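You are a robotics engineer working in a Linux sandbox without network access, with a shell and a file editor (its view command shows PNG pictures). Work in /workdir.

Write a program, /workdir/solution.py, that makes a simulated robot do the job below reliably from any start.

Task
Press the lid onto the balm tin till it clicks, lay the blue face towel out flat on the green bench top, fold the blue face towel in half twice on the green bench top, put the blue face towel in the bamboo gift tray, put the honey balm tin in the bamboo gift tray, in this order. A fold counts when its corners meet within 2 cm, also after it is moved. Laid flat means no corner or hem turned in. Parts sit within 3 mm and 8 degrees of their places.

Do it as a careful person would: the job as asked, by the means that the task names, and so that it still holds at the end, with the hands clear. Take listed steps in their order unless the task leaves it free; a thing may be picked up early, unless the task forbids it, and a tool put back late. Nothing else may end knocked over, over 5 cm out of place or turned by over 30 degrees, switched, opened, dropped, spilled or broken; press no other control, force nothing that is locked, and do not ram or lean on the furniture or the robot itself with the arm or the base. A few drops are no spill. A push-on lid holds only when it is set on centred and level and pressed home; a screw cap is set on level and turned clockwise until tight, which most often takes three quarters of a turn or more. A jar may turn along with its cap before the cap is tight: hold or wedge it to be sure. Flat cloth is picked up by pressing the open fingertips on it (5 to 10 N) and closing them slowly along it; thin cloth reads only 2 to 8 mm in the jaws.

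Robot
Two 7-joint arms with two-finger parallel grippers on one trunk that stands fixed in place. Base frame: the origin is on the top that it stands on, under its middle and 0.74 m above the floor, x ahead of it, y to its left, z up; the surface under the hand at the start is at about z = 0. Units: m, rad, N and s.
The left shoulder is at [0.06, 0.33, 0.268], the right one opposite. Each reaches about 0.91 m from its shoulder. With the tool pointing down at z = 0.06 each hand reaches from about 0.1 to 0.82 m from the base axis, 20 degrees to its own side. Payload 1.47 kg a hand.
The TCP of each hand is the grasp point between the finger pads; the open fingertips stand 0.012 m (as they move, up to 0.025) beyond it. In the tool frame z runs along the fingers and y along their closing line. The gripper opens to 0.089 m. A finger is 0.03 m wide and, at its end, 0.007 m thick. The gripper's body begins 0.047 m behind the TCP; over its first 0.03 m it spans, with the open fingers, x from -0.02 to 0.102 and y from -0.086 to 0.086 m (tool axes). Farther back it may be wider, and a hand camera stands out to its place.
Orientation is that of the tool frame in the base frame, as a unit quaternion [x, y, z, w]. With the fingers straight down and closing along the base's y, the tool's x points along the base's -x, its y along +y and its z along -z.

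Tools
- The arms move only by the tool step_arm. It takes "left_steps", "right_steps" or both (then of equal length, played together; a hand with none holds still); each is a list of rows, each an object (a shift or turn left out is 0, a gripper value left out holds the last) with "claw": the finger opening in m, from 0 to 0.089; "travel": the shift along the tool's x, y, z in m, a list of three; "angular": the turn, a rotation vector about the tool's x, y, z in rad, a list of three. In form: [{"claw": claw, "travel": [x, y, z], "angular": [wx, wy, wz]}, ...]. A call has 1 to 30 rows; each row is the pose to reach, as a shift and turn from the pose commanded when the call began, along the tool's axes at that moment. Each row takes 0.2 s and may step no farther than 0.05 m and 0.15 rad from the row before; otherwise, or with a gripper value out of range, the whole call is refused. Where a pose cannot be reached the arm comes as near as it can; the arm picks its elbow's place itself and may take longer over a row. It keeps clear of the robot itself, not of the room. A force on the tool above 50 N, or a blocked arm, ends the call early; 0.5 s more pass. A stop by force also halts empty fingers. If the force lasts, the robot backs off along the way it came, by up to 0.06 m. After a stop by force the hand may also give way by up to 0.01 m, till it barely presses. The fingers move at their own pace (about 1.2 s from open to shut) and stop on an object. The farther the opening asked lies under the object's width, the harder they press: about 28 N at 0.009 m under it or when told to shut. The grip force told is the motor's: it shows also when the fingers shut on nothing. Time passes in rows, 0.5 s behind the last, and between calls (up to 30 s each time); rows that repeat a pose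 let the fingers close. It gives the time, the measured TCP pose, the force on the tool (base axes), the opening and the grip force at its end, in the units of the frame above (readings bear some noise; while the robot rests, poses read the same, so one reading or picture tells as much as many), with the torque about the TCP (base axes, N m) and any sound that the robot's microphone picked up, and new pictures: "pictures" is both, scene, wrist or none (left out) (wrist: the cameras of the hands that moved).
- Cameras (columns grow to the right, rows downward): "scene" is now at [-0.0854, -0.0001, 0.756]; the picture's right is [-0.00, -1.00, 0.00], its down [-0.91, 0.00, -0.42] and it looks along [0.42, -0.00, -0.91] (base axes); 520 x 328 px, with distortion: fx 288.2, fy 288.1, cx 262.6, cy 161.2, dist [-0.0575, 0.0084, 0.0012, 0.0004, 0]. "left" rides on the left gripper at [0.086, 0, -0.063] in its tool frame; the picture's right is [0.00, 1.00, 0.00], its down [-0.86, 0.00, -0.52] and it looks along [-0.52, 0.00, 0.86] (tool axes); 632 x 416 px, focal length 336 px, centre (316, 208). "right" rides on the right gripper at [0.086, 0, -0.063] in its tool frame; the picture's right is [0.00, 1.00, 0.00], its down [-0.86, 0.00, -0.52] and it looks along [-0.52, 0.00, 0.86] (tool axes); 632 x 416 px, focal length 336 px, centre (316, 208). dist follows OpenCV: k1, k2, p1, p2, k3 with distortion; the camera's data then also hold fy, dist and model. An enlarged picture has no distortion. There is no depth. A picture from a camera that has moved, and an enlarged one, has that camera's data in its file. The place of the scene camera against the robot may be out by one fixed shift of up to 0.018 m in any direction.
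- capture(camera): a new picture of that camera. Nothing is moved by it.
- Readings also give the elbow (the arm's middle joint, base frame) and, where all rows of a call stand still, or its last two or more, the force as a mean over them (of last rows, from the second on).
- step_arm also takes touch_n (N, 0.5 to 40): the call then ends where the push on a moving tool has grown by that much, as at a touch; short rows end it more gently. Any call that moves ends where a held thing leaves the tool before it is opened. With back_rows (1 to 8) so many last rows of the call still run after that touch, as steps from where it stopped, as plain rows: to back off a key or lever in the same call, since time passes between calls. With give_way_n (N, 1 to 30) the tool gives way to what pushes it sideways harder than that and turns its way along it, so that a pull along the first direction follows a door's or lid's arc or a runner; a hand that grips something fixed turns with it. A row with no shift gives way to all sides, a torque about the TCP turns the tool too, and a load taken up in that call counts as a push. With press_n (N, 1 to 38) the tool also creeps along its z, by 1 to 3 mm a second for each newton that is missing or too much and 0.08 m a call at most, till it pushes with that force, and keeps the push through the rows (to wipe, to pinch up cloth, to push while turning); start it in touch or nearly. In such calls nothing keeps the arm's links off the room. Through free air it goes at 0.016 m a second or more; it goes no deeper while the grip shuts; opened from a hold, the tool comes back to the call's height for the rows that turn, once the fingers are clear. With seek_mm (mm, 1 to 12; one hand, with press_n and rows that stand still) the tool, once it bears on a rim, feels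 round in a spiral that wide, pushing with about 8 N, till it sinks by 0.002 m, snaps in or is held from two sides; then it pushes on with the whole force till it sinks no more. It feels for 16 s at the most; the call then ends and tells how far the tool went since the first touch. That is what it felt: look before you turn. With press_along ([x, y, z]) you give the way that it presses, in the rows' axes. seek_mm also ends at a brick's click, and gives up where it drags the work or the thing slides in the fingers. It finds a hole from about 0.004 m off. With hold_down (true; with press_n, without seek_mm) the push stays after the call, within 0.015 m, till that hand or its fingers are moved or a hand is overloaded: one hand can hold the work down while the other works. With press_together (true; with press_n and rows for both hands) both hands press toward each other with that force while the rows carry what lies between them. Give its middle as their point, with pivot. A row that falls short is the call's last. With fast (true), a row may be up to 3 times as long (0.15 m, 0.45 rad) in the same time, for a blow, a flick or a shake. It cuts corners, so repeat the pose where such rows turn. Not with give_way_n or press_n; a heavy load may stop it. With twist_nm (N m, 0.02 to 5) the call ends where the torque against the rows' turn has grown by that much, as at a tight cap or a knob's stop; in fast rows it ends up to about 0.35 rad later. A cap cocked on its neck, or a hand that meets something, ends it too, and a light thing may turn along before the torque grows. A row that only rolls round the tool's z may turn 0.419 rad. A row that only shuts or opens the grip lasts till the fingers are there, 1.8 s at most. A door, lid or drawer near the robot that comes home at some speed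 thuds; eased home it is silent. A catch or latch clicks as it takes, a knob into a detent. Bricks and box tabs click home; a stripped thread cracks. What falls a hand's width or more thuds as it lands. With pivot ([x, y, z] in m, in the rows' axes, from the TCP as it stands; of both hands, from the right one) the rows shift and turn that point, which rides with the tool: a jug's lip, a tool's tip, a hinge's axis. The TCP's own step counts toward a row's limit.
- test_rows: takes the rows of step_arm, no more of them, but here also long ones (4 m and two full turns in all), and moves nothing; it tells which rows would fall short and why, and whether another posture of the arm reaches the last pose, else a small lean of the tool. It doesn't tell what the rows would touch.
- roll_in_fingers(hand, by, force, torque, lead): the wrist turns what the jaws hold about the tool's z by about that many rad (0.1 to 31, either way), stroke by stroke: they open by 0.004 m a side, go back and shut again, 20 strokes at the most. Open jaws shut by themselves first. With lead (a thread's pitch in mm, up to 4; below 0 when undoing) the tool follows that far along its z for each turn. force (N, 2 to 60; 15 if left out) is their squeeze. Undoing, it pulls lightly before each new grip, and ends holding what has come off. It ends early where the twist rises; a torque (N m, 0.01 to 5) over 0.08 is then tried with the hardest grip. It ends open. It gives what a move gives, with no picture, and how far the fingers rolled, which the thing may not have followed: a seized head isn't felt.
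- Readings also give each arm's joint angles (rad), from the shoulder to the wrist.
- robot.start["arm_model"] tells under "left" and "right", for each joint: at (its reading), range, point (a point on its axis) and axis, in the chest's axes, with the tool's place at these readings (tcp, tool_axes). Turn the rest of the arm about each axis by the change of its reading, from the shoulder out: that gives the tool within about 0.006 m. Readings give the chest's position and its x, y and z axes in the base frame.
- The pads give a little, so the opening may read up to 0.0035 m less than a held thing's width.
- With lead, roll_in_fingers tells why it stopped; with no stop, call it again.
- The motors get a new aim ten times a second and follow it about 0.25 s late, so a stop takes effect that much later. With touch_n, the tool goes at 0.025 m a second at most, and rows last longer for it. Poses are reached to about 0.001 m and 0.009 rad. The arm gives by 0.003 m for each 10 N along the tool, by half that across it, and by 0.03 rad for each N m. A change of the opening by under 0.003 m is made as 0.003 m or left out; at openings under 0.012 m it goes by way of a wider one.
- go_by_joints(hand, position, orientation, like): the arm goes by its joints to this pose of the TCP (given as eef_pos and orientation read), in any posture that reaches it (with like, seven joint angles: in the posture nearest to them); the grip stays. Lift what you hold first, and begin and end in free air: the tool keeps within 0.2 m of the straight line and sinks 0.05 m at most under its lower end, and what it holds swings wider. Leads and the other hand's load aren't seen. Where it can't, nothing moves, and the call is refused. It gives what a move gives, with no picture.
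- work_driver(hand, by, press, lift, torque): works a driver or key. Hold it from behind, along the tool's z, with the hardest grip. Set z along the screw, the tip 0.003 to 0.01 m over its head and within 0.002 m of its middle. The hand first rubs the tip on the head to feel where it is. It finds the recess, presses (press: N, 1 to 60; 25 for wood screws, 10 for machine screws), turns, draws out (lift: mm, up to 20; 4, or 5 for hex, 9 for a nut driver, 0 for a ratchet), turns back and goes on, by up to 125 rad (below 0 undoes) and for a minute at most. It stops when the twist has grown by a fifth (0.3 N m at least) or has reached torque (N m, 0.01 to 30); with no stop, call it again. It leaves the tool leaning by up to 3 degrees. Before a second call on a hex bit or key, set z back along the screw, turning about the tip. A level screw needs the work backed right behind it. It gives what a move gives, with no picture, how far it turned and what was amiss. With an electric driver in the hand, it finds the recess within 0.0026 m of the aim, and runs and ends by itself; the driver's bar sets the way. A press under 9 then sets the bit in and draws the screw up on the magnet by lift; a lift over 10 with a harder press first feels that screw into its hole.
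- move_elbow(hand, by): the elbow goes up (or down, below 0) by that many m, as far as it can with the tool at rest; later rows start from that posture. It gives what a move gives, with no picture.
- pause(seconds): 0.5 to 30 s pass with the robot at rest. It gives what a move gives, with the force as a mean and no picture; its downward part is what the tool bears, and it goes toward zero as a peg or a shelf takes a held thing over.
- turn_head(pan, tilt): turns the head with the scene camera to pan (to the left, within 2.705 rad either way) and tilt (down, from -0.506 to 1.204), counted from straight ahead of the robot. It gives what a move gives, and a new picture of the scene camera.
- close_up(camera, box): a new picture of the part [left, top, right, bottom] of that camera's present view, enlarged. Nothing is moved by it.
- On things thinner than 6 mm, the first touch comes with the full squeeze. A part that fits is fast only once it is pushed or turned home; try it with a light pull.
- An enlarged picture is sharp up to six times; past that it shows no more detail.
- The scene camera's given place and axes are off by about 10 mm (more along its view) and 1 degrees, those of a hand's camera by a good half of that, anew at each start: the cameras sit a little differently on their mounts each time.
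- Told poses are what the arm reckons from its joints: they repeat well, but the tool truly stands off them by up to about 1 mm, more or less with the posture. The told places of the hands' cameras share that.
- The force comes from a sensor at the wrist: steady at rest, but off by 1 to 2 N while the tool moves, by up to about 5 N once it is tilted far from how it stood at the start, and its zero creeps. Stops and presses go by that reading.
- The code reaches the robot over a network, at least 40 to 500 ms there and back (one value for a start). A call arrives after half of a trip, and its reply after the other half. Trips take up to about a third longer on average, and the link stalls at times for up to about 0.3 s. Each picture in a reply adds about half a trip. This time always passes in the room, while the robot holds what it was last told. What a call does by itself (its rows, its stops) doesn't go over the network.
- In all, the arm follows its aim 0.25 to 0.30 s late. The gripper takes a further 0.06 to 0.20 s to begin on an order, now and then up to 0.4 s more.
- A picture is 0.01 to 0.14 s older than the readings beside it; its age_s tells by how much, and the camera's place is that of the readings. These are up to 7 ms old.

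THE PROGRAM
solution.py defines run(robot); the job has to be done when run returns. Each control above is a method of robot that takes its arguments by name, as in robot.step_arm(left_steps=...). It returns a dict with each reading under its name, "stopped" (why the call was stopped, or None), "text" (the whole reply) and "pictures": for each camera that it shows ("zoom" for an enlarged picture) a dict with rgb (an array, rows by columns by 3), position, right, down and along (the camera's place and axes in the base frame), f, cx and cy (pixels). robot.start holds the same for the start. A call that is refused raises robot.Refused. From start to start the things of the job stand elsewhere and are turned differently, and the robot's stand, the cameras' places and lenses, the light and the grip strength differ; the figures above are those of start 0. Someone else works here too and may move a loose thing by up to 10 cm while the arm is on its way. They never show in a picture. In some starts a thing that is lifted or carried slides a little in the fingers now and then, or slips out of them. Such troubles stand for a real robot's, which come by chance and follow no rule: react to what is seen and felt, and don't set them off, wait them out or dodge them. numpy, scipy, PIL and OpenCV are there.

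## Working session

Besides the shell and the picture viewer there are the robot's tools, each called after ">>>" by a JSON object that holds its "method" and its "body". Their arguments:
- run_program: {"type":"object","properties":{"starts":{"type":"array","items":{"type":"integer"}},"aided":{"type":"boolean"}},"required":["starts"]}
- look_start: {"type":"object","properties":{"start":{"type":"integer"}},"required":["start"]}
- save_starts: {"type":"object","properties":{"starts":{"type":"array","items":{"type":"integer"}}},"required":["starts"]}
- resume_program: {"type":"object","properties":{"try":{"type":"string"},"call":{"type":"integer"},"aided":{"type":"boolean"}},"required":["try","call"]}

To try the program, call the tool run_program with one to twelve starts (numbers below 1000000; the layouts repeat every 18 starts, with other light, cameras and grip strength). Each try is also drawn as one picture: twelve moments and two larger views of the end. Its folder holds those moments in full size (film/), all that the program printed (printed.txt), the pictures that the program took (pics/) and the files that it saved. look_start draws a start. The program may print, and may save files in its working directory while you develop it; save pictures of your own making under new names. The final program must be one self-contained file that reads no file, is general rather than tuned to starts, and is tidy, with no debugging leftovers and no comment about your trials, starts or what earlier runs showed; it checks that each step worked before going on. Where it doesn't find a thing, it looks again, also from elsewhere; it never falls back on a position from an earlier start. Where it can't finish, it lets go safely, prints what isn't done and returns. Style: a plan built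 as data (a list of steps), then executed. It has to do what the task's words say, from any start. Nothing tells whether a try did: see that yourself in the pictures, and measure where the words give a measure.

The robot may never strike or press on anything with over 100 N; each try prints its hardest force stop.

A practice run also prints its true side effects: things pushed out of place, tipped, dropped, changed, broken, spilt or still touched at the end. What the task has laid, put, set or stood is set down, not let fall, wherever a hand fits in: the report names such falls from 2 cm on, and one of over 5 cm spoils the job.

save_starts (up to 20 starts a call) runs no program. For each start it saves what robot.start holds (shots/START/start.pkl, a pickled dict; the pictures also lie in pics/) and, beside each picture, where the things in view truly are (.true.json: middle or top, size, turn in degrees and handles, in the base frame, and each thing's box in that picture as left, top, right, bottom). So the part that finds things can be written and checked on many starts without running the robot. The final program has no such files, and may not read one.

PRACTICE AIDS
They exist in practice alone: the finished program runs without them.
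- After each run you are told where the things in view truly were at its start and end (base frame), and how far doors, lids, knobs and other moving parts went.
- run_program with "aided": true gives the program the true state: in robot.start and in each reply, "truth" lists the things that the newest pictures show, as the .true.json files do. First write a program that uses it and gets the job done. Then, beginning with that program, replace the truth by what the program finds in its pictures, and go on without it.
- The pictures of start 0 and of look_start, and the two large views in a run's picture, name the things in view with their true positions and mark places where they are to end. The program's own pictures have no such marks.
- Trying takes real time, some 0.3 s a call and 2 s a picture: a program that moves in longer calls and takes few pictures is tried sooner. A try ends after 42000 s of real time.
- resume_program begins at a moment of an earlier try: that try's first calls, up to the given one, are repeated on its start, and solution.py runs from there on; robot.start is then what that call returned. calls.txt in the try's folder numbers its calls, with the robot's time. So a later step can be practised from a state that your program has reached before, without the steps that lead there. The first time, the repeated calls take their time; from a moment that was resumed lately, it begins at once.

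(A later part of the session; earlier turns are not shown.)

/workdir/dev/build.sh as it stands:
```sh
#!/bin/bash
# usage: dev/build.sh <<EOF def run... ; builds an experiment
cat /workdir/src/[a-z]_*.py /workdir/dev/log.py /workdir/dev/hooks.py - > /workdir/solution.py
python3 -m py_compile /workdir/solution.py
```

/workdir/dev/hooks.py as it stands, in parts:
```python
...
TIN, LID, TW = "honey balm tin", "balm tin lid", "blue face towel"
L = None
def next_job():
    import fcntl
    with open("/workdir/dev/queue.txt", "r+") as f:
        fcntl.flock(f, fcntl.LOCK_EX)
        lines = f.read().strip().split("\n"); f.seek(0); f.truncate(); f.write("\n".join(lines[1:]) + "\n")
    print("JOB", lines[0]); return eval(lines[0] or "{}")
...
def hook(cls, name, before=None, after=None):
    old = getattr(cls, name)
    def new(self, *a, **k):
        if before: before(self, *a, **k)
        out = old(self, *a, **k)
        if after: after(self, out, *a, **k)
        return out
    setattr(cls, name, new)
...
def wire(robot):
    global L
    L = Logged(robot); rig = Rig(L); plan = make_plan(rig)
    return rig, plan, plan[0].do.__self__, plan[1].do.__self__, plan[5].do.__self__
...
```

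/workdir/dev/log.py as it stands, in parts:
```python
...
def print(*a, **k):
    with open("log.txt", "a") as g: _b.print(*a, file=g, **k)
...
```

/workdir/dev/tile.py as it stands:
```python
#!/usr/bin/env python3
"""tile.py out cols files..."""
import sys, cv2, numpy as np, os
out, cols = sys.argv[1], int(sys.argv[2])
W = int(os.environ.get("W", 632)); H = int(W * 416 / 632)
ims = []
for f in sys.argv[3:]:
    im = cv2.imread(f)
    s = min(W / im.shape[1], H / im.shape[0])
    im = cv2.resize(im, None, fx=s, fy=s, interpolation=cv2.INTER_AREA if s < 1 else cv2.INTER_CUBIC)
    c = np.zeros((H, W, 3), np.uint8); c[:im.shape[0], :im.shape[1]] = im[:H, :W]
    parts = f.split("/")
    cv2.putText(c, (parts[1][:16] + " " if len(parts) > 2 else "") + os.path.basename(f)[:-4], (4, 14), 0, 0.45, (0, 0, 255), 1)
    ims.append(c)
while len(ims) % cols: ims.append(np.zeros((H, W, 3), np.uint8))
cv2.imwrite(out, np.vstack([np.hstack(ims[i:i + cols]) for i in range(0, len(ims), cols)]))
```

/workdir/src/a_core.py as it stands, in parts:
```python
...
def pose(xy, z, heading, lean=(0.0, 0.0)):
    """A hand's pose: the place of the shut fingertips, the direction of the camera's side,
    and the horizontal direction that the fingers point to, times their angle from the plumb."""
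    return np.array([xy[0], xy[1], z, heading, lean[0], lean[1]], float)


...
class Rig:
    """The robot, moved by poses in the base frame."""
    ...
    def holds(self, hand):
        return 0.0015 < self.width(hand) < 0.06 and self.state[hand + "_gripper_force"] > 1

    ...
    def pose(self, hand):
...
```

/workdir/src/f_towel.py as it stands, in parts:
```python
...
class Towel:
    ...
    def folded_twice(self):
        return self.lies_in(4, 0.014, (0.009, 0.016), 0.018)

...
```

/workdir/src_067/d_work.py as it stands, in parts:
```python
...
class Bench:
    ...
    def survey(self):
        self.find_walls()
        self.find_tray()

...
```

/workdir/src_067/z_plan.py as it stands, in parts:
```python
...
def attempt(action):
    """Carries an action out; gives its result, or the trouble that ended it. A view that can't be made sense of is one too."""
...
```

```bash
cd /workdir && cat dev/log.py dev/hooks.py; echo ---; cat dev/t_packed.py; echo ---; cat dev/t_step.py; echo ---; cat dev/pack_run.py; echo; cat dev/packs.py
```

```text
# ================= development only =================
import time as _time, pickle as _pickle, json as _json
np.set_printoptions(precision=3, suppress=True, linewidth=200)
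_MODEL = {'arm_model': {'left': {'at': [1.34617, -0.38781, -1.11195, 2.07921, -0.36442, 1.26065, -2.75937], 'range': [[-3.05433, 3.05433], [-2.02458, 2.05949], [-3.05433, 3.05433], [-0.05236, 3.15905], [-3.05433, 3.05433], [-1.65806, 3.10669], [-3.05433, 3.05433]], 'point': [[0.06, 0.33, 0.0], [0.06, 0.33, 0.0], [0.0353, 0.438, 0.2713], [0.086, 0.4275, 0.2801], [0.4196, 0.3236, 0.2448], [0.4196, 0.3236, 0.2448], [0.4902, 0.2954, 0.1479]], 'axis': [[0.0, 0.0, -1.0], [0.9749, 0.2228, 0.0], [0.0842, -0.3686, -0.9258], [0.2469, 0.9078, -0.339], [-0.8843, 0.3542, 0.3043], [0.372, 0.9282, 0.0006], [-0.0012, -0.0002, 1.0]], 'slides': [False, False, False, False, False, False, False], 'tcp': [0.4904, 0.2954, -0.0019], 'tool_axes': [[-1.0, -0.001, -0.0012], [-0.001, 1.0, 0.0002], [0.0012, 0.0002, -1.0]]}, 'right': {'at': [0.90809, -0.39985, -0.27943, 2.18306, -0.1103, 1.34495, -2.46702], 'range': [[-3.05433, 3.05433], [-2.02458, 2.05949], [-3.05433, 3.05433], [-0.05236, 3.15905], [-3.05433, 3.05433], [-1.65806, 3.10669], [-3.05433, 3.05433]], 'point': [[0.06, -0.33, 0.0], [0.06, -0.33, 0.0], [-0.0102, -0.4199, 0.2699], [0.0298, -0.3922, 0.2896], [0.3094, -0.1797, 0.2882], [0.3094, -0.1797, 0.2882], [0.3688, -0.1321, 0.1913]], 'axis': [[0.0, 0.0, 1.0], [-0.7884, 0.6152, 0.0], [-0.2395, -0.3069, 0.9211], [-0.6014, 0.7917, 0.1074], [0.7614, 0.6087, -0.2231], [-0.6244, 0.7811, 0.0002], [0.0005, 0.0006, -1.0]], 'slides': [False, False, False, False, False, False, False], 'tcp': [0.3689, -0.1321, 0.0415], 'tool_axes': [[-1.0, 0.0002, -0.0005], [0.0002, 1.0, 0.0006], [0.0005, 0.0006, -1.0]]}}, 'chest position': [-0.0001, -0.0, 0.2678]}
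import builtins as _b
def print(*a, **k):
    with open("log.txt", "a") as g: _b.print(*a, file=g, **k)
class Logged:
    def __init__(self, robot):
        self._r, self.Refused, self.n, self.t0, self.quiet = robot, robot.Refused, 0, _time.time(), False
        self.start = dict(robot.start)
        if "arm_model" not in self.start: self.start["arm_model"] = _MODEL["arm_model"]
        self.truths, self.alarms = {}, []
        self._note(self.start)
        self.last = self.start
        self._keep("start", {}, self.start)
    def _note(self, out):
        for t in out.get("truth", []): self.truths[t["name"]] = t
    def _keep(self, name, kw, out):
        with open("state.jsonl", "a") as g: g.write(_json.dumps({"n": self.n, "name": name, "opts": {k: v for k, v in kw.items() if not k.endswith("_steps")}, "rows": max([len(v) for k, v in kw.items() if k.endswith("_steps")] + [0]), "stopped": out.get("stopped"), "state": {k: v for k, v in out.items() if k.startswith(("left_", "right_", "clock"))}}) + "\n")
    def __getattr__(self, name):
        def f(**kw):
            out = getattr(self._r, name)(**kw)
            self.n += 1; self._note(out)
            if "left_eef_pos" in out: self.last = out; self._keep(name, kw, out)
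            notes = [l[:200] for l in out["text"].split("\n") if not l.startswith(("left_","right_","chest","head","clock","stopped in","picture","hardest press","stops so far")) and "joints allow" not in l and "times; it has" not in l and l != "taken"]
            st = out.get("stopped") or ""
            if notes or (st and "as much as was asked" not in st) or name == "go_by_joints": print(f"   [{self.n}] {name}", st[:130], notes)
            if (st and "as much as was asked" not in st) or any("leant" in n for n in notes): self.alarms.append((self.n, st[:90], notes[:1]))
            if out.get("pictures") and out.get("truth"):
                with open("truth.jsonl", "a") as g: g.write(_json.dumps({"n": self.n, "cams": {k: np.asarray(p["position"]).tolist() for k, p in out["pictures"].items()}, "state": {k: v for k, v in self.last.items() if k.startswith(("left_","right_","clock"))}, "truth": out["truth"]}) + "\n")
            return out
        return f
    def show(self, tag, rig, *hands, things=()):
        o = self.last
        s = f"[{self.n}] t={o['clock']} real={_time.time()-self.t0:.0f} {tag}"
        for h in hands: s += f" | {h[0]} {np.round(rig.pose(h),4)} F{o[h+'_wrist_force']} w={o[h+'_width']} g={o[h+'_gripper_force']}"
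        for n in things:
            t = self.truths.get(n)
            if t and n == "blue face towel": s += f"\n      own {t['own_corners']} open {t['lies_open']} top {t['top_z']}"
            elif t: s += f"\n      {n} {t['centre']} tilt {t.get('tilt')}"
        print(s)


# ================= development hooks =================
TIN, LID, TW = "honey balm tin", "balm tin lid", "blue face towel"
L = None
def next_job():
    import fcntl
    with open("/workdir/dev/queue.txt", "r+") as f:
        lines = f.read().strip().split("\n"); f.seek(0); f.truncate(); f.write("\n".join(lines[1:]) + "\n")
    print("JOB", lines[0]); return eval(lines[0] or "{}")
def offsets(tag=""):
    if TW not in L.truths: return
    t = L.truths[TW]; o = np.array(t["own_corners"]); d = o[:, None] - o[None]
    print("   OWN", tag, t["own_corners"], "open", t["lies_open"], "top", t["top_z"], "max h %.0f 3d %.0f" % (1000 * np.linalg.norm(d[..., :2], axis=-1).max(), 1000 * np.linalg.norm(d, axis=-1).max()))
def hook(cls, name, before=None, after=None):
    old = getattr(cls, name)
    def new(self, *a, **k):
        if before: before(self, *a, **k)
        out = old(self, *a, **k)
        if after: after(self, out, *a, **k)
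        return out
    setattr(cls, name, new)
def snap(tag, w, hands):
    if len(hands) == 1 and globals().get("SNAP"): L.capture(camera=list(hands)[0])
    L.capture(camera="scene"); L.show(tag, w.rig, *hands); offsets(tag)
def _sides(w):
    q, m = w.cloth.quad(); return f"quad {q.ravel()} sides {np.linalg.norm(np.roll(q, -1, 0) - q, axis=1)} stray {m:.4f} spread {w.cloth.spread:.3f}"
hook(Towel, "pinch", before=lambda w, g, *a: print("   grips", {h: (np.round(v[0], 3).tolist(), v[1]) for h, v in g.items()}), after=lambda w, o, g, *a: snap("pinched", w, g))
hook(Towel, "release", before=lambda w, *h, **k: snap("releasing", w, h))
hook(Towel, "sight", after=lambda w, o, h, c, *a: (print("   sight", h, c.place, "->", o.place, np.round(np.degrees([angle(e) for e in o.edges]))), L.show("", w.rig, h), offsets("sight")))
hook(Towel, "lies_in", after=lambda w, o, n, *a: (L.show(f"lies_in {n} {o} " + _sides(w), w.rig), offsets(f"lies{n}")))
hook(Towel, "packed", after=lambda w, o: (L.show(f"packed {o}", w.rig), offsets("packed")))
hook(Cloth, "edge_along", after=lambda c, o, a, b: print("   hem", a, b, "%.3f edge %.3f" % (gap(a, b), o)))
hook(Tin, "sight", after=lambda t, o, k, *a: L.show(f"sight {k} {o['place']} {o['slope']}", t.rig, things=[LID if k == "lid" else TIN]) if L.truths else print("   sight", k, o["place"], o["slope"]))
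hook(Bench, "survey", after=lambda b, o: print("   walls", b.rig.walls, "tray", b.tray.middle, b.tray.size, np.degrees(angle(b.tray.length)) - 90, "zone", b.zone()))
def wire(robot):
    global L
    L = Logged(robot); rig = Rig(L); plan = make_plan(rig)
    return rig, plan, plan[0].do.__self__, plan[1].do.__self__, plan[5].do.__self__
def finish(undone):
    L.capture(camera="scene"); offsets("end"); print("UNDONE", [s.name for s in undone], "real %.0f" % (_time.time() - L.t0))
    o = np.array(L.truths[TW]["own_corners"]) if TW in L.truths else np.zeros((4, 3)); d = o[:, None] - o[None]
    _b.print("undone", len(undone), "spread %.0f/%.0f" % (1000 * np.linalg.norm(d[..., :2], axis=-1).max(), 1000 * np.linalg.norm(d, axis=-1).max()), "alarms", L.alarms[:3], "real %.0f" % (_time.time() - L.t0))
def _rows_before(rig, rows, *a, **k): rig._q0 = {h: rig.joints(h).tolist() for h in rows}
def _log_rows(old):
    def new(rig, rows, *a, **k):
        _rows_before(rig, rows)
        try: return old(rig, rows, *a, **k)
        finally:
            with open("rows.jsonl", "a") as g: g.write(_json.dumps({"n": L.n, "touch": "touch_n" in k, "q0": rig._q0, "q1": {h: rig.joints(h).tolist() for h in rows}, "rows": {h: np.round(v, 4).tolist() for h, v in rows.items()}}) + "\n")
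    return new
Rig.step = _log_rows(Rig.step)
---
import sys,re; sys.path.insert(0,'/workdir/dev')
from data import *
ns=load_src(); globals().update({k:v for k,v in ns.items() if not k.startswith('__')})
np.set_printoptions(precision=0,suppress=True,linewidth=200)
out=[]
for run in sys.argv[1:]:
    N={int(m[1]):m[2] for l in open(run+'/log.txt') if (m:=re.match(r'\[(\d+)\].* packed (\w+)',l))}
    for f,h,p,v,T,t in views(run,ns,lambda t:t['n'] in N):
        tray=find_tray(v); c=find_cloth(v,0.018); quad,mis=c.quad()
        sides=np.linalg.norm(np.roll(quad,-1,0)-quad,axis=1)
        inside = cv2.fillPoly(np.zeros(GRID.shape[:2], np.uint8), [np.stack(cell(c.points)[::-1], 1).astype(np.int32)], 1)
        inner = CELL * cv2.distanceTransform(inside, cv2.DIST_L2, 5) > 0.024
        e=v.from_above(v.edges,c.z)[inner]
        print(f[5:],N[t['n']],'whole',c.whole,'margin',1000*(TRAY_INSIDE/2-np.abs(tray.local(c.points)).max(0)),'misfit %.0f'%(1000*mis),'sides',1000*sides,'edges',(e>0.05).sum(),(e>0.08).sum()); out.append(f)
open('/workdir/v/files.txt','w').write(' '.join(out))
---
import sys,re; sys.path.insert(0,'/workdir/dev')
from data import *
ns=load_src(); globals().update({k:v for k,v in ns.items() if not k.startswith('__')})
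np.set_printoptions(precision=0,suppress=True,linewidth=200)
rows=[]
for run in sys.argv[1:]:
    txt=open(run+'/log.txt').read().split('\n'); N={}
    for i,l in enumerate(txt):
        m=re.match(r'\[(\d+)\].* (packed|lies_in 4) (\w+)',l)
        if m:
            s=int(re.search(r'max h (\d+)',txt[i+1])[1])
            if s<80: N[int(m[1])]=(m[2],m[3],s)
    for f,h,p,v,T,t in views(run,ns,lambda t:t['n'] in N):
        kind,verdict,s=N[t['n']]
        c=find_cloth(v,0.018 if kind=='packed' else 0.014); quad,mis=c.quad()
        sides=np.linalg.norm(np.roll(quad,-1,0)-quad,axis=1)
        inside = cv2.fillPoly(np.zeros(GRID.shape[:2], np.uint8), [np.stack(cell(c.points)[::-1], 1).astype(np.int32)], 1)
        d = CELL * cv2.distanceTransform(inside, cv2.DIST_L2, 5)
        e=v.from_above(v.edges,c.z)
        deep=np.sort(d[e>0.05])[::-1]
        rows.append((kind,s,'%-36s %s %-5s true %2d misfit %2.0f sides %s deep4 %2.0f deep8 %2.0f deep16 %2.0f'%(f[5:],kind[:4],verdict,s,1000*mis,1000*sides,1000*deep[3],1000*deep[7],1000*deep[15])))
for r in sorted(rows): print(r[2])
---
X = {}
def order4():
    o = np.array(L.truths[TW]["own_corners"]) * 1000
    return np.argsort(o[:, 2])
def report(tag, hand="left", cam="scene"):
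    L.capture(camera=cam)
    o = np.array(L.truths[TW]["own_corners"])[X["order"]] * 1000
    d = o[:, None] - o[None]; s = L.last
    _b.print("%-8s B moved (%3.0f %3.0f) " % (tag, *(o[0] - X["B"])[:2]) + " ".join("%s(%3.0f %3.0f %2.0f)" % (n, *(p - np.r_[o[0, :2], 0])) for n, p in zip("BADC", o)),
             "max %.0f w %.1f Fz %.1f" % (np.linalg.norm(d[..., :2], axis=-1).max(), 1000 * s[hand + "_width"], s[hand + "_wrist_force"][2]))
_step = Rig.step
def staged(rig, rows, claws, **options):
    if "press_n" in options and X.get("stages") and len(rows["left"]) > 8:
        n = len(rows["left"])
        for a, b in zip(X["stages"], X["stages"][1:] + [n]):
            z = rig.pose("left")[2] - rows["left"][max(a - 1, 0)][2]
            _step(rig, {"left": [p + [0, 0, z, 0, 0, 0] for p in rows["left"][a:b]]}, {"left": claws["left"][a:b]}, **options)
            report("row %d" % b, cam="left")
        return False
    return _step(rig, rows, claws, **options)
Rig.step = staged
def _after(w, o, *a):
    report("pinched")
    if X.get("now"):
        w.ease_off("left") if X["now"] == "ease" else w.release("left", width=0.035)
        report("let go", cam="left"); raise Trouble("end")
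hook(Towel, "pinch", after=_after)
hook(Towel, "ease_off", before=lambda w, *a: report("arrived", cam="left"), after=lambda w, o, *a: report("eased", cam="left"))
def run(robot):
    r, plan, b, t, w = wire(robot)
    job = next_job(); _b.print(job)
    for k, v in job.items():
        globals()[k].update(v)
    b.survey()
    w.folded_twice()
    X["order"] = order4(); X["B"] = np.array(L.truths[TW]["own_corners"])[X["order"][0]] * 1000
    report("before")
    print("put the towel in the tray")
    trouble = attempt(w.pack)
    if trouble: _b.print(trouble)
    else: _b.print(holds(plan[8])); report("packed")
SNAP = True

import sys,re,os,numpy as np
np.set_printoptions(precision=0,suppress=True,linewidth=220)
for run in sys.argv[1:]:
    f=run+'/log.txt'
    if not os.path.exists(f): continue
    order=None; stage=''; last=None
    for l in open(f):
        if not l.startswith((' ','[')): stage=l.strip()
        m=re.search(r'\| l \[(.*?)\].*?w=([\d.]+) g=([\d.]+)',l)
        if m: P=np.array([float(x) for x in m[1].split()])*1000; w=float(m[2])*1000; g=float(m[3])
        if 'lies_in' in l: verdict='True' in l
        m=re.match(r'\s+OWN (\w+) (\[\[.*\]\])',l)
        if not m: continue
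        tag,o=m[1],np.array(eval(m[2]))*1000
        if tag=='lies1' and verdict:
            c=o.mean(0); order=np.argsort([-(np.arctan2(p[1]-c[1],p[0]-c[0])) for p in o])
        if order is None: continue
        A,B,C,D=o[order]
        f3=lambda R:' '.join('%s(%3.0f %3.0f %2.0f)'%(n,*(p-R)) for n,p in zip('BADC',(B,A,D,C)))
        if tag=='lies4': last=f3(np.r_[B[:2],0]); B0=B
        if stage=='put the towel in the tray':
            if tag=='pinched': print(run[5:],'before  ',last); print('     pinched w%4.1f g%2.0f'%(w,g),f3(P[:3]),'in %.0f'%(B0[1]-P[1]))
            if tag=='releasing': print('     release w%4.1f g%2.0f'%(w,g),f3(P[:3])); R=P
            if tag=='packed': print('     packed           ',f3(np.r_[B[:2],0]),'B past fingers %.0f'%(B[1]-R[1]))
```

```bash
cd /workdir && cat > dev/pack2_run.py <<'EOF'
X = {}
def report(tag, hand, cam="scene"):
    L.capture(camera=cam)
    o = np.array(L.truths[TW]["own_corners"])[X["order"]] * 1000
    d = o[:, None] - o[None]; s = L.last
    _b.print("%-8s C moved (%3.0f %3.0f) " % (tag, *(o[0] - X["C"])[:2]) + " ".join("%s(%3.0f %3.0f %2.0f)" % (n, *(p - np.r_[o[0, :2], 0])) for n, p in zip("CDAB", o)),
             "max %.0f w %.1f g %.0f F %s" % (np.linalg.norm(d[..., :2], axis=-1).max(), 1000 * s[hand + "_width"], s[hand + "_gripper_force"], s[hand + "_wrist_force"]), np.round(X["rig"].pose(hand), 3))
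hook(Towel, "pinch", after=lambda w, o, g, *a: report("pinched", list(g)[0], list(g)[0]))
hook(Towel, "ease_off", before=lambda w, h: report("arrived", h, h), after=lambda w, o, h: report("eased", h, h))
_step = Rig.step
def staged(rig, rows, claws, **options):
    hand = list(rows)[0]
    if not options and X.get("stages") and rig.holds(hand) and len(rows[hand]) > 8:
        for a in range(0, len(rows[hand]), 4):
            _step(rig, {hand: rows[hand][a:a + 4]}, claws)
            report("row %d" % (a + 4), hand)
        return False
    return _step(rig, rows, claws, **options)
Rig.step = staged
def run(robot):
    r, plan, b, t, w = wire(robot)
    job = next_job(); _b.print(job); X["rig"] = r
    for k, v in job.items():
        globals()[k].update(v)
    b.survey()
    w.folded_twice()
    o = np.array(L.truths[TW]["own_corners"]) * 1000
    X["order"] = np.argsort(o[:, 2]); X["C"] = o[X["order"][0]]
    report("before", "right")
    trouble = attempt(w.pack)
    if trouble: _b.print(trouble)
    else: _b.print(holds(plan[8])); report("packed", "left")
SNAP = False
EOF
dev/build.sh < dev/pack2_run.py; printf 'dict()\ndict(X=dict(stages=1))\n' > dev/queue.txt
```

```text
(no output)
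```

>>> {"method": "resume_program", "body": {"try": "068_start422", "call": 221, "aided": true}}

```text
start 422: the program ran to its end; ended at 527 s after 47 calls; force stops 0; side effects: none; picture: runs/069_start422/film.png
truly, at the start (base frame, m): balm tin lid middle [-0.006, 0.209, 0.006], turned 130.0 degrees; blue face towel middle [0.296, -0.32, 0.021], its own corners [[0.267, -0.212, 0.003], [0.364, -0.243, 0.003], [0.333, -0.261, 0.011], [0.166, -0.358, 0.014]], 26% lying open; green bench top top [0.215, -0.095, 0.0], turned -90.0 degrees; bamboo gift tray inside top [0.373, 0.223, 0.005], turned -2.0 degrees; honey balm tin middle [0.194, 0.184, 0.022], turned -73.0 degrees; bamboo gift tray middle [0.373, 0.223, 0.014], turned -2.0 degrees; balm board middle [0.157, 0.2, 0.005], turned -90.0 degrees
truly, at the end (base frame, m): balm tin lid middle [0.21, 0.055, 0.022], turned -134.0 degrees; blue face towel middle [0.376, 0.198, 0.019], its own corners [[0.448, 0.105, 0.021], [0.443, 0.107, 0.032], [0.444, 0.095, 0.009], [0.442, 0.101, 0.016]], 24% lying open; green bench top top [0.215, -0.095, 0.0], turned -90.0 degrees; bamboo gift tray inside top [0.373, 0.223, 0.005], turned -2.0 degrees; honey balm tin middle [0.21, 0.055, 0.013], turned -47.0 degrees; bamboo gift tray middle [0.373, 0.223, 0.014], turned -2.0 degrees; balm board middle [0.157, 0.2, 0.005], turned -90.0 degrees
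{}
before   C moved (  0   0) C(  0   0  4) D( -2  -2 10) A( -1  -5 15) B( -5  -4 27) max 6 w 88.8 g 0 F [0.5, 0.3, 0.2] [ 0.391 -0.424  0.388  0.002  0.35   0.002]
pinched  C moved (  0   0) C(  0   0  4) D( -2  -1 10) A(  2   0 16) B( -2   3 28) max 5 w 18.8 g 26 F [-0.5, -1.3, 13.7] [ 0.442 -0.389  0.009 -0.014  0.002 -0.321]
arrived  C moved (-49 618) C(  0   0  9) D( -2   6 16) A(  4  10 21) B( -1  12 32) max 12 w 14.4 g 25 F [0.7, -1.2, 1.9] [ 0.392  0.236  0.026 -0.04   0.07  -0.192]
eased    C moved (-49 619) C(  0   0  9) D( -2   6 16) A(  4  10 21) B( -1  12 32) max 12 w 85.2 g 0 F [0.3, -0.2, -0.1] [ 0.394  0.269  0.074 -0.038  0.073 -0.047]
True
packed   C moved (-49 619) C(  0   0  9) D( -2   6 16) A(  4  10 21) B( -1  12 32) max 12 w 88.4 g 0 F [0.2, -1.1, 0.9] [ 0.323  0.224  0.348  0.     0.352 -0.006]
```

>>> {"method": "resume_program", "body": {"try": "068_start422", "call": 221, "aided": true}}

```text
start 422: the program ran to its end; ended at 531 s after 61 calls; force stops 0; side effects: none; picture: runs/070_start422/film.png
truly, at the start (base frame, m): balm tin lid middle [-0.006, 0.209, 0.006], turned 130.0 degrees; blue face towel middle [0.296, -0.32, 0.021], its own corners [[0.267, -0.212, 0.003], [0.364, -0.243, 0.003], [0.333, -0.261, 0.011], [0.166, -0.358, 0.014]], 26% lying open; green bench top top [0.215, -0.095, 0.0], turned -90.0 degrees; bamboo gift tray inside top [0.373, 0.223, 0.005], turned -2.0 degrees; honey balm tin middle [0.194, 0.184, 0.022], turned -73.0 degrees; bamboo gift tray middle [0.373, 0.223, 0.014], turned -2.0 degrees; balm board middle [0.157, 0.2, 0.005], turned -90.0 degrees
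truly, at the end (base frame, m): balm tin lid middle [0.21, 0.055, 0.022], turned -134.0 degrees; blue face towel middle [0.375, 0.198, 0.02], its own corners [[0.447, 0.109, 0.021], [0.442, 0.108, 0.033], [0.44, 0.089, 0.009], [0.44, 0.104, 0.016]], 24% lying open; green bench top top [0.215, -0.095, 0.0], turned -90.0 degrees; bamboo gift tray inside top [0.373, 0.223, 0.005], turned -2.0 degrees; honey balm tin middle [0.21, 0.055, 0.013], turned -47.0 degrees; bamboo gift tray middle [0.373, 0.223, 0.014], turned -2.0 degrees; balm board middle [0.157, 0.2, 0.005], turned -90.0 degrees
{'X': {'stages': 1}}
before   C moved (  0   0) C(  0   0  4) D( -2  -2 10) A( -1  -5 15) B( -5  -4 27) max 6 w 88.8 g 0 F [0.3, 0.2, -0.4] [ 0.39  -0.425  0.389  0.004  0.35   0.005]
pinched  C moved (  0   1) C(  0   0  4) D( -1  -2 10) A(  3   0 16) B( -2   2 28) max 5 w 18.4 g 24 F [-2.0, -1.8, 14.3] [ 0.442 -0.389  0.009 -0.01   0.002 -0.317]
row 4    C moved ( -7  61) C(  0   0  4) D( -2  -2 11) A(  3   2 16) B( -2   4 27) max 6 w 16.0 g 17 F [0.7, -0.5, -0.4] [ 0.43  -0.333  0.026 -0.01  -0.002 -0.309]
row 8    C moved (-24 142) C(  0   0  4) D( -2  -2 11) A(  3   1 16) B( -2   3 27) max 6 w 16.0 g 17 F [0.4, 0.1, -0.3] [ 0.415 -0.255  0.033 -0.022 -0.002 -0.317]
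row 12   C moved (-43 221) C(  0   0  4) D( -2  -2 11) A(  2   2 16) B( -3   4 27) max 6 w 16.0 g 17 F [0.4, -0.1, -0.3] [ 0.395 -0.175  0.037 -0.02   0.001 -0.319]
row 16   C moved (-63 301) C(  0   0  4) D( -2  -2 11) A(  2   2 16) B( -3   4 27) max 6 w 16.0 g 17 F [0.1, -0.4, -0.8] [ 0.377 -0.096  0.04  -0.036 -0.004 -0.315]
row 20   C moved (-65 391) C(  0   0  4) D( -3  -1 11) A(  2   2 16) B( -2   4 27) max 6 w 15.6 g 17 F [0.3, 0.0, -0.3] [ 0.381 -0.009  0.052 -0.036 -0.006 -0.323]
row 24   C moved (-63 471) C(  0   0  4) D( -3  -1 11) A(  2   2 16) B( -2   3 26) max 6 w 15.6 g 18 F [0.6, -0.3, -0.6] [ 0.384  0.072  0.06  -0.034 -0.008 -0.319]
row 28   C moved (-49 550) C(  0   0  8) D( -3   3 38) A(  5  10 43) B(  1   9 56) max 11 w 15.6 g 17 F [0.3, -0.2, -0.3] [ 0.386  0.147  0.061 -0.024 -0.002 -0.315]
row 32   C moved (-54 579) C(  0   0 37) D(  0   8 31) A(  7  12 34) B(  2  12 48) max 14 w 15.6 g 17 F [0.4, -0.2, 0.2] [ 0.389  0.179  0.046 -0.032 -0.005 -0.315]
arrived  C moved (-53 611) C(  0   0  9) D(  0  15 16) A(  6  20 21) B(  2  20 33) max 21 w 14.4 g 28 F [0.2, -1.1, 2.7] [ 0.39   0.237  0.027 -0.036  0.075 -0.192]
eased    C moved (-53 613) C(  0   0  9) D(  0  15 16) A(  7  20 21) B(  2  19 33) max 21 w 84.8 g 0 F [0.4, 0.1, -0.3] [ 0.393  0.271  0.075 -0.034  0.077 -0.043]
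True
packed   C moved (-53 613) C(  0   0  9) D(  0  15 16) A(  7  20 21) B(  2  19 33) max 21 w 88.4 g 0 F [0.2, -1.1, 1.0] [0.322 0.224 0.348 0.002 0.35  0.002]
```

```bash
cd /workdir && python3 dev/t_step.py runs/065_* runs/066_* 2>&1 | cut -c1-150
```

```text
065_start171/pics/334_right.png      lies True  true  5 misfit  6 sides [153. 207. 144. 204.] deep4  9 deep8  7 deep16  6
065_start171/pics/360_right.png      lies False true  6 misfit  7 sides [149. 188. 145. 198.] deep4  9 deep8  9 deep16  9
065_start174/pics/237_right.png      lies False true  6 misfit  7 sides [144. 183. 150. 200.] deep4  7 deep8  6 deep16  6
066_start184/pics/221_right.png      lies True  true  6 misfit  4 sides [152. 204. 148. 205.] deep4  6 deep8  6 deep16  6
066_start197/pics/221_right.png      lies True  true  6 misfit  5 sides [153. 206. 147. 206.] deep4  9 deep8  8 deep16  6
065_start169/pics/207_right.png      lies False true  7 misfit  5 sides [146. 188. 148. 200.] deep4 11 deep8  9 deep16  9
066_start186/pics/255_right.png      lies True  true  7 misfit  5 sides [148. 208. 143. 205.] deep4  7 deep8  6 deep16  6
065_start170/pics/335_right.png      lies True  true  8 misfit  4 sides [143. 212. 145. 208.] deep4 12 deep8 12 deep16  9
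065_start174/pics/213_right.png      lies True  true  8 misfit  4 sides [148. 210. 147. 210.] deep4  9 deep8  9 deep16  9
065_start178/pics/227_right.png      lies True  true  8 misfit  4 sides [148. 213. 145. 205.] deep4 15 deep8 13 deep16 12
065_start178/pics/422_right.png      lies True  true  8 misfit  4 sides [148. 212. 147. 208.] deep4 12 deep8 12 deep16 12
065_start168/pics/240_right.png      lies True  true  9 misfit  5 sides [150. 212. 149. 204.] deep4 12 deep8 12 deep16 10
065_start169/pics/178_right.png      lies True  true  9 misfit  2 sides [149. 209. 148. 203.] deep4 10 deep8  9 deep16  9
065_start176/pics/411_right.png      lies False true  9 misfit  8 sides [144. 183. 152. 201.] deep4  9 deep8  9 deep16  9
066_start192/pics/234_right.png      lies True  true  9 misfit  5 sides [151. 213. 145. 210.] deep4  9 deep8  9 deep16  9
066_start194/pics/183_right.png      lies True  true  9 misfit  5 sides [152. 210. 148. 208.] deep4  9 deep8  9 deep16  6
065_start176/pics/187_right.png      lies True  true 10 misfit  3 sides [146. 215. 146. 205.] deep4 15 deep8 15 deep16 12
065_start176/pics/390_right.png      lies True  true 10 misfit  5 sides [148. 207. 150. 211.] deep4  9 deep8  9 deep16  9
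065_start162/pics/268_right.png      lies True  true 11 misfit  8 sides [151. 211. 148. 202.] deep4 15 deep8 15 deep16 12
065_start169/pics/411_right.png      lies True  true 11 misfit  3 sides [150. 216. 145. 206.] deep4 15 deep8 15 deep16 13
066_start181/pics/305_right.png      lies True  true 11 misfit  4 sides [150. 207. 146. 208.] deep4  9 deep8  9 deep16  8
066_start192/pics/400_right.png      lies True  true 11 misfit  6 sides [151. 207. 145. 210.] deep4 12 deep8  9 deep16  9
065_start165/pics/217_right.png      lies True  true 12 misfit  7 sides [151. 216. 148. 206.] deep4 15 deep8 13 deep16 12
066_start188/pics/367_right.png      lies True  true 12 misfit  6 sides [149. 206. 147. 203.] deep4 15 deep8 15 deep16 13
065_start169/pics/435_right.png      lies False true 13 misfit  7 sides [146. 188. 151. 201.] deep4 15 deep8 15 deep16 13
065_start173/pics/186_right.png      lies True  true 13 misfit  9 sides [149. 216. 149. 206.] deep4 15 deep8 13 deep16 12
065_start174/pics/424_right.png      lies True  true 13 misfit  5 sides [146. 217. 148. 205.] deep4 16 deep8 15 deep16 15
065_start177/pics/187_right.png      lies True  true 13 misfit  4 sides [149. 207. 152. 203.] deep4 12 deep8 12 deep16  9
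065_start162/pics/400_right.png      lies True  true 14 misfit  5 sides [145. 218. 147. 203.] deep4 15 deep8 15 deep16 13
065_start176/pics/212_right.png      lies False true 14 misfit  7 sides [145. 190. 147. 200.] deep4 21 deep8 20 deep16 18
065_start178/pics/255_right.png      lies False true 14 misfit  8 sides [145. 191. 153. 199.] deep4 21 deep8 21 deep16 18
066_start182/pics/206_right.png      lies True  true 14 misfit  5 sides [153. 211. 146. 205.] deep4 15 deep8 15 deep16 15
065_start178/pics/450_right.png      lies False true 15 misfit  5 sides [144. 195. 147. 190.] deep4 21 deep8 20 deep16 18
066_start193/pics/178_right.png      lies True  true 15 misfit  5 sides [150. 211. 151. 206.] deep4 13 deep8 12 deep16 12
065_start162/pics/294_right.png      lies False true 16 misfit  9 sides [147. 185. 149. 198.] deep4 18 deep8 17 deep16 15
065_start171/pics/175_right.png      lies True  true 16 misfit  9 sides [149. 212. 149. 203.] deep4 15 deep8 15 deep16 12
066_start191/pics/339_right.png      lies True  true 17 misfit  6 sides [148. 207. 156. 203.] deep4 12 deep8 12 deep16  9
066_start196/pics/221_right.png      lies True  true 17 misfit  5 sides [146. 210. 152. 205.] deep4 15 deep8 15 deep16 12
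065_start171/pics/201_right.png      lies False true 19 misfit 10 sides [146. 190. 149. 190.] deep4 18 deep8 16 deep16  7
066_start190/pics/228_right.png      lies True  true 24 misfit  6 sides [151. 209. 159. 204.] deep4 12 deep8 12 deep16  9
066_start192/pics/258_right.png      lies False true 47 misfit 20 sides [146. 226. 150. 202.] deep4 45 deep8 43 deep16 37
066_start181/pics/323_left.png       pack True  true  4 misfit  4 sides [147. 181. 146. 198.] deep4  3 deep8  3 deep16  3
066_start186/pics/276_left.png       pack True  true  5 misfit  9 sides [146. 173. 146. 201.] deep4  6 deep8  6 deep16  3
066_start186/pics/296_left.png       pack True  true  5 misfit  9 sides [146. 173. 147. 201.] deep4  3 deep8  3 deep16  3
066_start197/pics/240_left.png       pack True  true  5 misfit  7 sides [150. 191. 147. 203.] deep4  3 deep8  3 deep16  3
065_start171/pics/354_left.png       pack False true  6 misfit  7 sides [150. 186. 143. 201.] deep4  6 deep8  3 deep16  3
065_start174/pics/234_left.png       pack False true  6 misfit  7 sides [146. 178. 150. 205.] deep4  6 deep8  6 deep16  6
066_start184/pics/241_left.png       pack True  true  6 misfit  7 sides [150. 188. 149. 203.] deep4  6 deep8  3 deep16  3
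065_start169/pics/203_left.png       pack False true  7 misfit  5 sides [147. 184. 147. 201.] deep4  8 deep8  6 deep16  4
065_start176/pics/408_left.png       pack False true  9 misfit  8 sides [146. 171. 153. 205.] deep4  4 deep8  3 deep16  3
066_start182/pics/225_left.png       pack True  true 10 misfit  6 sides [152. 193. 148. 201.] deep4  9 deep8  9 deep16  6
066_start194/pics/205_left.png       pack True  true 10 misfit  4 sides [150. 194. 149. 206.] deep4  3 deep8  3 deep16  3
065_start177/pics/210_left.png       pack True  true 11 misfit  3 sides [148. 195. 151. 197.] deep4  9 deep8  6 deep16  6
066_start192/pics/418_left.png       pack True  true 11 misfit  6 sides [147. 189. 147. 200.] deep4  9 deep8  9 deep16  6
065_start165/pics/236_left.png       pack True  true 12 misfit  8 sides [151. 190. 149. 205.] deep4  6 deep8  6 deep16  3
066_start188/pics/393_left.png       pack True  true 12 misfit  9 sides [145. 176. 153. 200.] deep4 11 deep8 10 deep16  9
066_start193/pics/199_left.png       pack True  true 12 misfit  4 sides [147. 192. 150. 201.] deep4  9 deep8  9 deep16  8
065_start168/pics/263_left.png       pack True  true 13 misfit  4 sides [147. 197. 149. 201.] deep4  6 deep8  6 deep16  3
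065_start169/pics/432_left.png       pack False true 13 misfit  7 sides [146. 186. 150. 201.] deep4 15 deep8 12 deep16 12
066_start191/pics/357_left.png       pack True  true 13 misfit  5 sides [145. 194. 153. 196.] deep4  9 deep8  9 deep16  6
065_start170/pics/371_left.png       pack True  true 14 misfit  5 sides [143. 198. 147. 201.] deep4 12 deep8 12 deep16  9
065_start173/pics/205_left.png       pack True  true 14 misfit 10 sides [148. 202. 149. 201.] deep4  8 deep8  3 deep16  3
065_start176/pics/209_left.png       pack False true 14 misfit  7 sides [146. 183. 147. 201.] deep4 15 deep8 13 deep16 12
065_start178/pics/249_left.png       pack False true 14 misfit  8 sides [146. 186. 153. 200.] deep4 12 deep8 12 deep16 10
066_start196/pics/243_left.png       pack True  true 14 misfit  5 sides [144. 190. 152. 204.] deep4 11 deep8  9 deep16  9
065_start174/pics/450_left.png       pack True  true 15 misfit  6 sides [144. 198. 148. 201.] deep4 13 deep8 12 deep16 12
065_start178/pics/447_left.png       pack False true 15 misfit  6 sides [143. 189. 147. 190.] deep4 13 deep8 12 deep16 10
065_start162/pics/291_left.png       pack False true 16 misfit  9 sides [147. 182. 149. 197.] deep4 15 deep8 15 deep16 13
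065_start162/pics/420_left.png       pack True  true 19 misfit  7 sides [141. 199. 149. 193.] deep4 15 deep8 15 deep16 13
065_start171/pics/197_left.png       pack False true 19 misfit 10 sides [147. 189. 148. 192.] deep4 15 deep8 13 deep16  3
066_start190/pics/251_left.png       pack True  true 23 misfit  6 sides [149. 195. 153. 200.] deep4  9 deep8  8 deep16  6
066_start192/pics/255_left.png       pack False true 47 misfit 19 sides [144. 212. 150. 198.] deep4 37 deep8 35 deep16 29
```

```bash
cd /workdir && cat > dev/packs2.py <<'EOF'
import sys,re,os,numpy as np
for run in sys.argv[1:]:
    f=run+'/log.txt'
    if not os.path.exists(f): continue
    stage=''; out=''
    for l in open(f):
        if not l.startswith((' ','[')): stage=l.strip()
        m=re.search(r'\| ([lr]) \[(.*?)\].*?w=([\d.]+) g=([\d.]+)',l)
        if m: H=m[1]; P=np.array([float(x) for x in m[2].split()]); w=float(m[3])*1000; g=float(m[4])
        m=re.match(r'\s+OWN (\w+) (\[\[.*\]\])',l)
        if not m: continue
        tag,o=m[1],np.array(eval(m[2]))*1000
        if tag=='lies4': order=np.argsort(o[:,2])
        if tag not in('lies4','pinched','arrived','packed'): continue
        if tag!='lies4' and stage!='put the towel in the tray': continue
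        q=o[order]; s=' '.join('%3.0f'%(p[1]-q[0][1]) for p in q[1:])
        if tag=='lies4': out='%s before [%s]'%(run[5:],s)
        elif tag=='pinched': out+=' %s pinched [%s] w%4.1f g%2.0f lean %5.2f %5.2f'%(H,s,w,g,P[4],P[5])
        elif tag=='arrived': out+=' arrived [%s] w%4.1f g%2.0f lean %5.2f %5.2f'%(s,w,g,P[4],P[5])
        elif 'pinched' in out: print(out+' packed [%s]'%s); out=''
EOF
python3 dev/packs2.py runs/065_* runs/066_*
```

```text
065_start162 before [ -1  -6   4] l pinched [  0  -5   6] w18.5 g25 lean  0.04 -0.33 arrived [  2  -1  12] w17.5 g22 lean -0.02 -0.32 packed [  1  -2  12]
065_start162 before [ -7 -13   1] l pinched [ -7 -13   5] w17.1 g28 lean -0.00 -0.33 arrived [ -3  -8  11] w16.1 g25 lean -0.01 -0.32 packed [ -3  -8  11]
065_start165 before [ -6 -11  -1] l pinched [ -6 -11   1] w19.1 g26 lean  0.00 -0.33 arrived [  2  -1   9] w17.2 g21 lean  0.04 -0.31 packed [  2  -1  10]
065_start168 before [ -6  -8   0] r pinched [ -6  -7   3] w20.0 g25 lean  0.01 -0.33 arrived [-10 -12  -6] w16.9 g28 lean -0.01 -0.32 packed [-10 -13  -4]
065_start169 before [ -5  -8  -5] l pinched [ -5  -6  -2] w18.4 g27 lean  0.00 -0.34 arrived [ -3  -5  -2] w17.3 g25 lean -0.01 -0.32 packed [ -3  -5  -2]
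065_start169 before [ -3  -9   2] l pinched [ -3  -8   3] w17.3 g27 lean  0.00 -0.33 arrived [ -2  -8   4] w15.8 g24 lean -0.01 -0.32 packed [ -2  -7   6]
065_start170 before [ -6  -7  -2] r pinched [ -6  -6   3] w18.7 g26 lean  0.01 -0.33 arrived [ -3  -6   7] w17.3 g21 lean  0.07 -0.18 packed [ -3  -6   7]
065_start171 before [ -1  -9   6] l pinched [ -1  -8   8] w19.6 g21 lean  0.03 -0.33 arrived [  0  -4  11] w17.2 g15 lean -0.03 -0.31 packed [  0  -4  13]
065_start171 before [ -3  -5  -2] l pinched [ -3  -3   0] w19.2 g22 lean -0.00 -0.34 arrived [ -3  -5  -3] w17.9 g18 lean -0.04 -0.32 packed [ -3  -5  -1]
065_start173 before [ -5 -10   2] l pinched [ -5 -10   5] w16.3 g27 lean  0.01 -0.33 arrived [ -2  -7   3] w15.6 g24 lean -0.05 -0.32 packed [ -2  -7   4]
065_start174 before [ -5  -6  -4] l pinched [ -6  -7  -3] w18.5 g23 lean  0.00 -0.33 arrived [ -3  -5  -4] w16.7 g18 lean -0.05 -0.31 packed [ -2  -4  -3]
065_start174 before [ -3 -10   2] l pinched [ -3  -9   5] w18.0 g23 lean  0.00 -0.33 arrived [ -3  -9   5] w16.5 g19 lean -0.04 -0.32 packed [ -2  -8   7]
065_start176 before [ -6  -9   0] l pinched [ -7  -9   4] w17.6 g28 lean  0.02 -0.33 arrived [ -1  -4  10] w16.0 g24 lean -0.00 -0.33 packed [ -2  -4  10]
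065_start176 before [ -6  -6  -3] l pinched [ -6  -6  -1] w16.6 g26 lean  0.02 -0.34 arrived [ -3  -2   0] w16.0 g24 lean -0.02 -0.32 packed [ -2  -1   1]
065_start177 before [-10  -8  -5] l pinched [-10  -7  -3] w20.4 g24 lean -0.01 -0.33 arrived [ -9  -8  -6] w18.0 g18 lean  0.01 -0.34 packed [-10  -8  -5]
065_start178 before [ -4  -4   3] l pinched [ -3  -2   7] w18.4 g25 lean  0.03 -0.33 arrived [ -3  -5   8] w16.8 g22 lean -0.04 -0.33 packed [ -3  -5   8]
065_start178 before [ -2  -5   1] l pinched [ -1  -4   6] w19.2 g22 lean  0.01 -0.33 arrived [ -1  -4  11] w17.6 g19 lean -0.05 -0.32 packed [  0  -3  12]
066_start181 before [ -9 -10  -7] l pinched [ -8  -8  -5] w19.6 g24 lean -0.03 -0.33 arrived [ -2  -3  -1] w18.0 g20 lean -0.06 -0.31 packed [ -2  -2   1]
066_start182 before [ -7   4   7] l pinched [ -6   5   9] w20.1 g22 lean  0.03 -0.33 arrived [ -6   4   2] w18.3 g18 lean -0.03 -0.31 packed [ -6   4   3]
066_start184 before [ -6  -4  -1] l pinched [ -6  -4   1] w19.8 g24 lean  0.02 -0.34 arrived [ -5   0  -1] w17.5 g19 lean -0.04 -0.34 packed [ -5   0   0]
066_start186 before [ -7  -7  -5] r pinched [ -8  -6  -3] w18.5 g26 lean  0.01 -0.33 arrived [ -2  -2  -2] w16.8 g22 lean -0.02 -0.32 packed [ -3  -2  -2]
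066_start188 before [ -8  -2   2] r pinched [ -8  -1   3] w18.8 g26 lean -0.01 -0.33 arrived [ -3   8   4] w16.5 g19 lean  0.07 -0.20 packed [ -3   8   5]
066_start190 before [-13 -10 -10] l pinched [-11  -9  -8] w18.5 g25 lean  0.02 -0.33 arrived [-15  -9 -15] w17.2 g23 lean  0.01 -0.33 packed [-14  -9 -13]
066_start191 before [ -9  -9  -7] l pinched [ -8  -7  -3] w21.1 g28 lean -0.00 -0.34 arrived [ -7  -8  -6] w19.5 g24 lean -0.04 -0.32 packed [ -6  -7  -3]
066_start192 before [ -3  -9  -4] l pinched [ -4  -8   2] w18.9 g19 lean  0.00 -0.33 arrived [ 40  35  45] w16.8 g15 lean -0.04 -0.32 packed [ 40  35  45]
066_start192 before [ -9  -6  -6] l pinched [ -9  -5  -5] w22.4 g22 lean -0.02 -0.33 arrived [ -7  -5  -6] w19.6 g20 lean -0.06 -0.31 packed [ -7  -5  -5]
066_start193 before [ -7  -8  -3] r pinched [ -8  -7  -1] w18.2 g27 lean  0.01 -0.33 arrived [ -4  -5  -3] w17.3 g26 lean  0.14 -0.14 packed [ -5  -6  -3]
066_start194 before [ -6  -9  -2] l pinched [ -6  -9   0] w18.2 g25 lean  0.02 -0.33 arrived [ -6 -10  -7] w17.1 g23 lean -0.00 -0.33 packed [ -6 -10  -6]
066_start196 before [ -9  -9  -5] l pinched [ -8  -7  -2] w18.3 g28 lean  0.00 -0.34 arrived [ -6  -6  -5] w17.1 g25 lean -0.05 -0.33 packed [ -6  -6  -5]
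066_start197 before [ -5  -4   0] l pinched [ -5  -3   2] w20.5 g22 lean  0.02 -0.34 arrived [ -4  -5  -5] w17.9 g17 lean  0.04 -0.32 packed [ -4  -5  -4]
```

```bash
cd /workdir && ls runs/070_start422/pics/*.png | tail -22 | tr '\n' ' '; W=420 python3 dev/tile.py v/a.png 3 $(ls runs/070_start422/pics/*_right.png | tail -3) $(ls runs/070_start422/pics/*_scene.png | tail -5 | head -3)
```

```text
runs/070_start422/pics/264_right.png runs/070_start422/pics/274_right.png runs/070_start422/pics/280_left.png runs/070_start422/pics/284_right.png runs/070_start422/pics/286_right.png runs/070_start422/pics/287_scene.png runs/070_start422/pics/290_left.png runs/070_start422/pics/293_right.png runs/070_start422/pics/298_scene.png runs/070_start422/pics/299_right.png runs/070_start422/pics/301_scene.png runs/070_start422/pics/303_scene.png runs/070_start422/pics/305_scene.png runs/070_start422/pics/307_scene.png runs/070_start422/pics/309_scene.png runs/070_start422/pics/311_scene.png runs/070_start422/pics/313_scene.png runs/070_start422/pics/315_scene.png runs/070_start422/pics/317_right.png runs/070_start422/pics/322_right.png runs/070_start422/pics/325_left.png runs/070_start422/pics/326_scene.png 
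```

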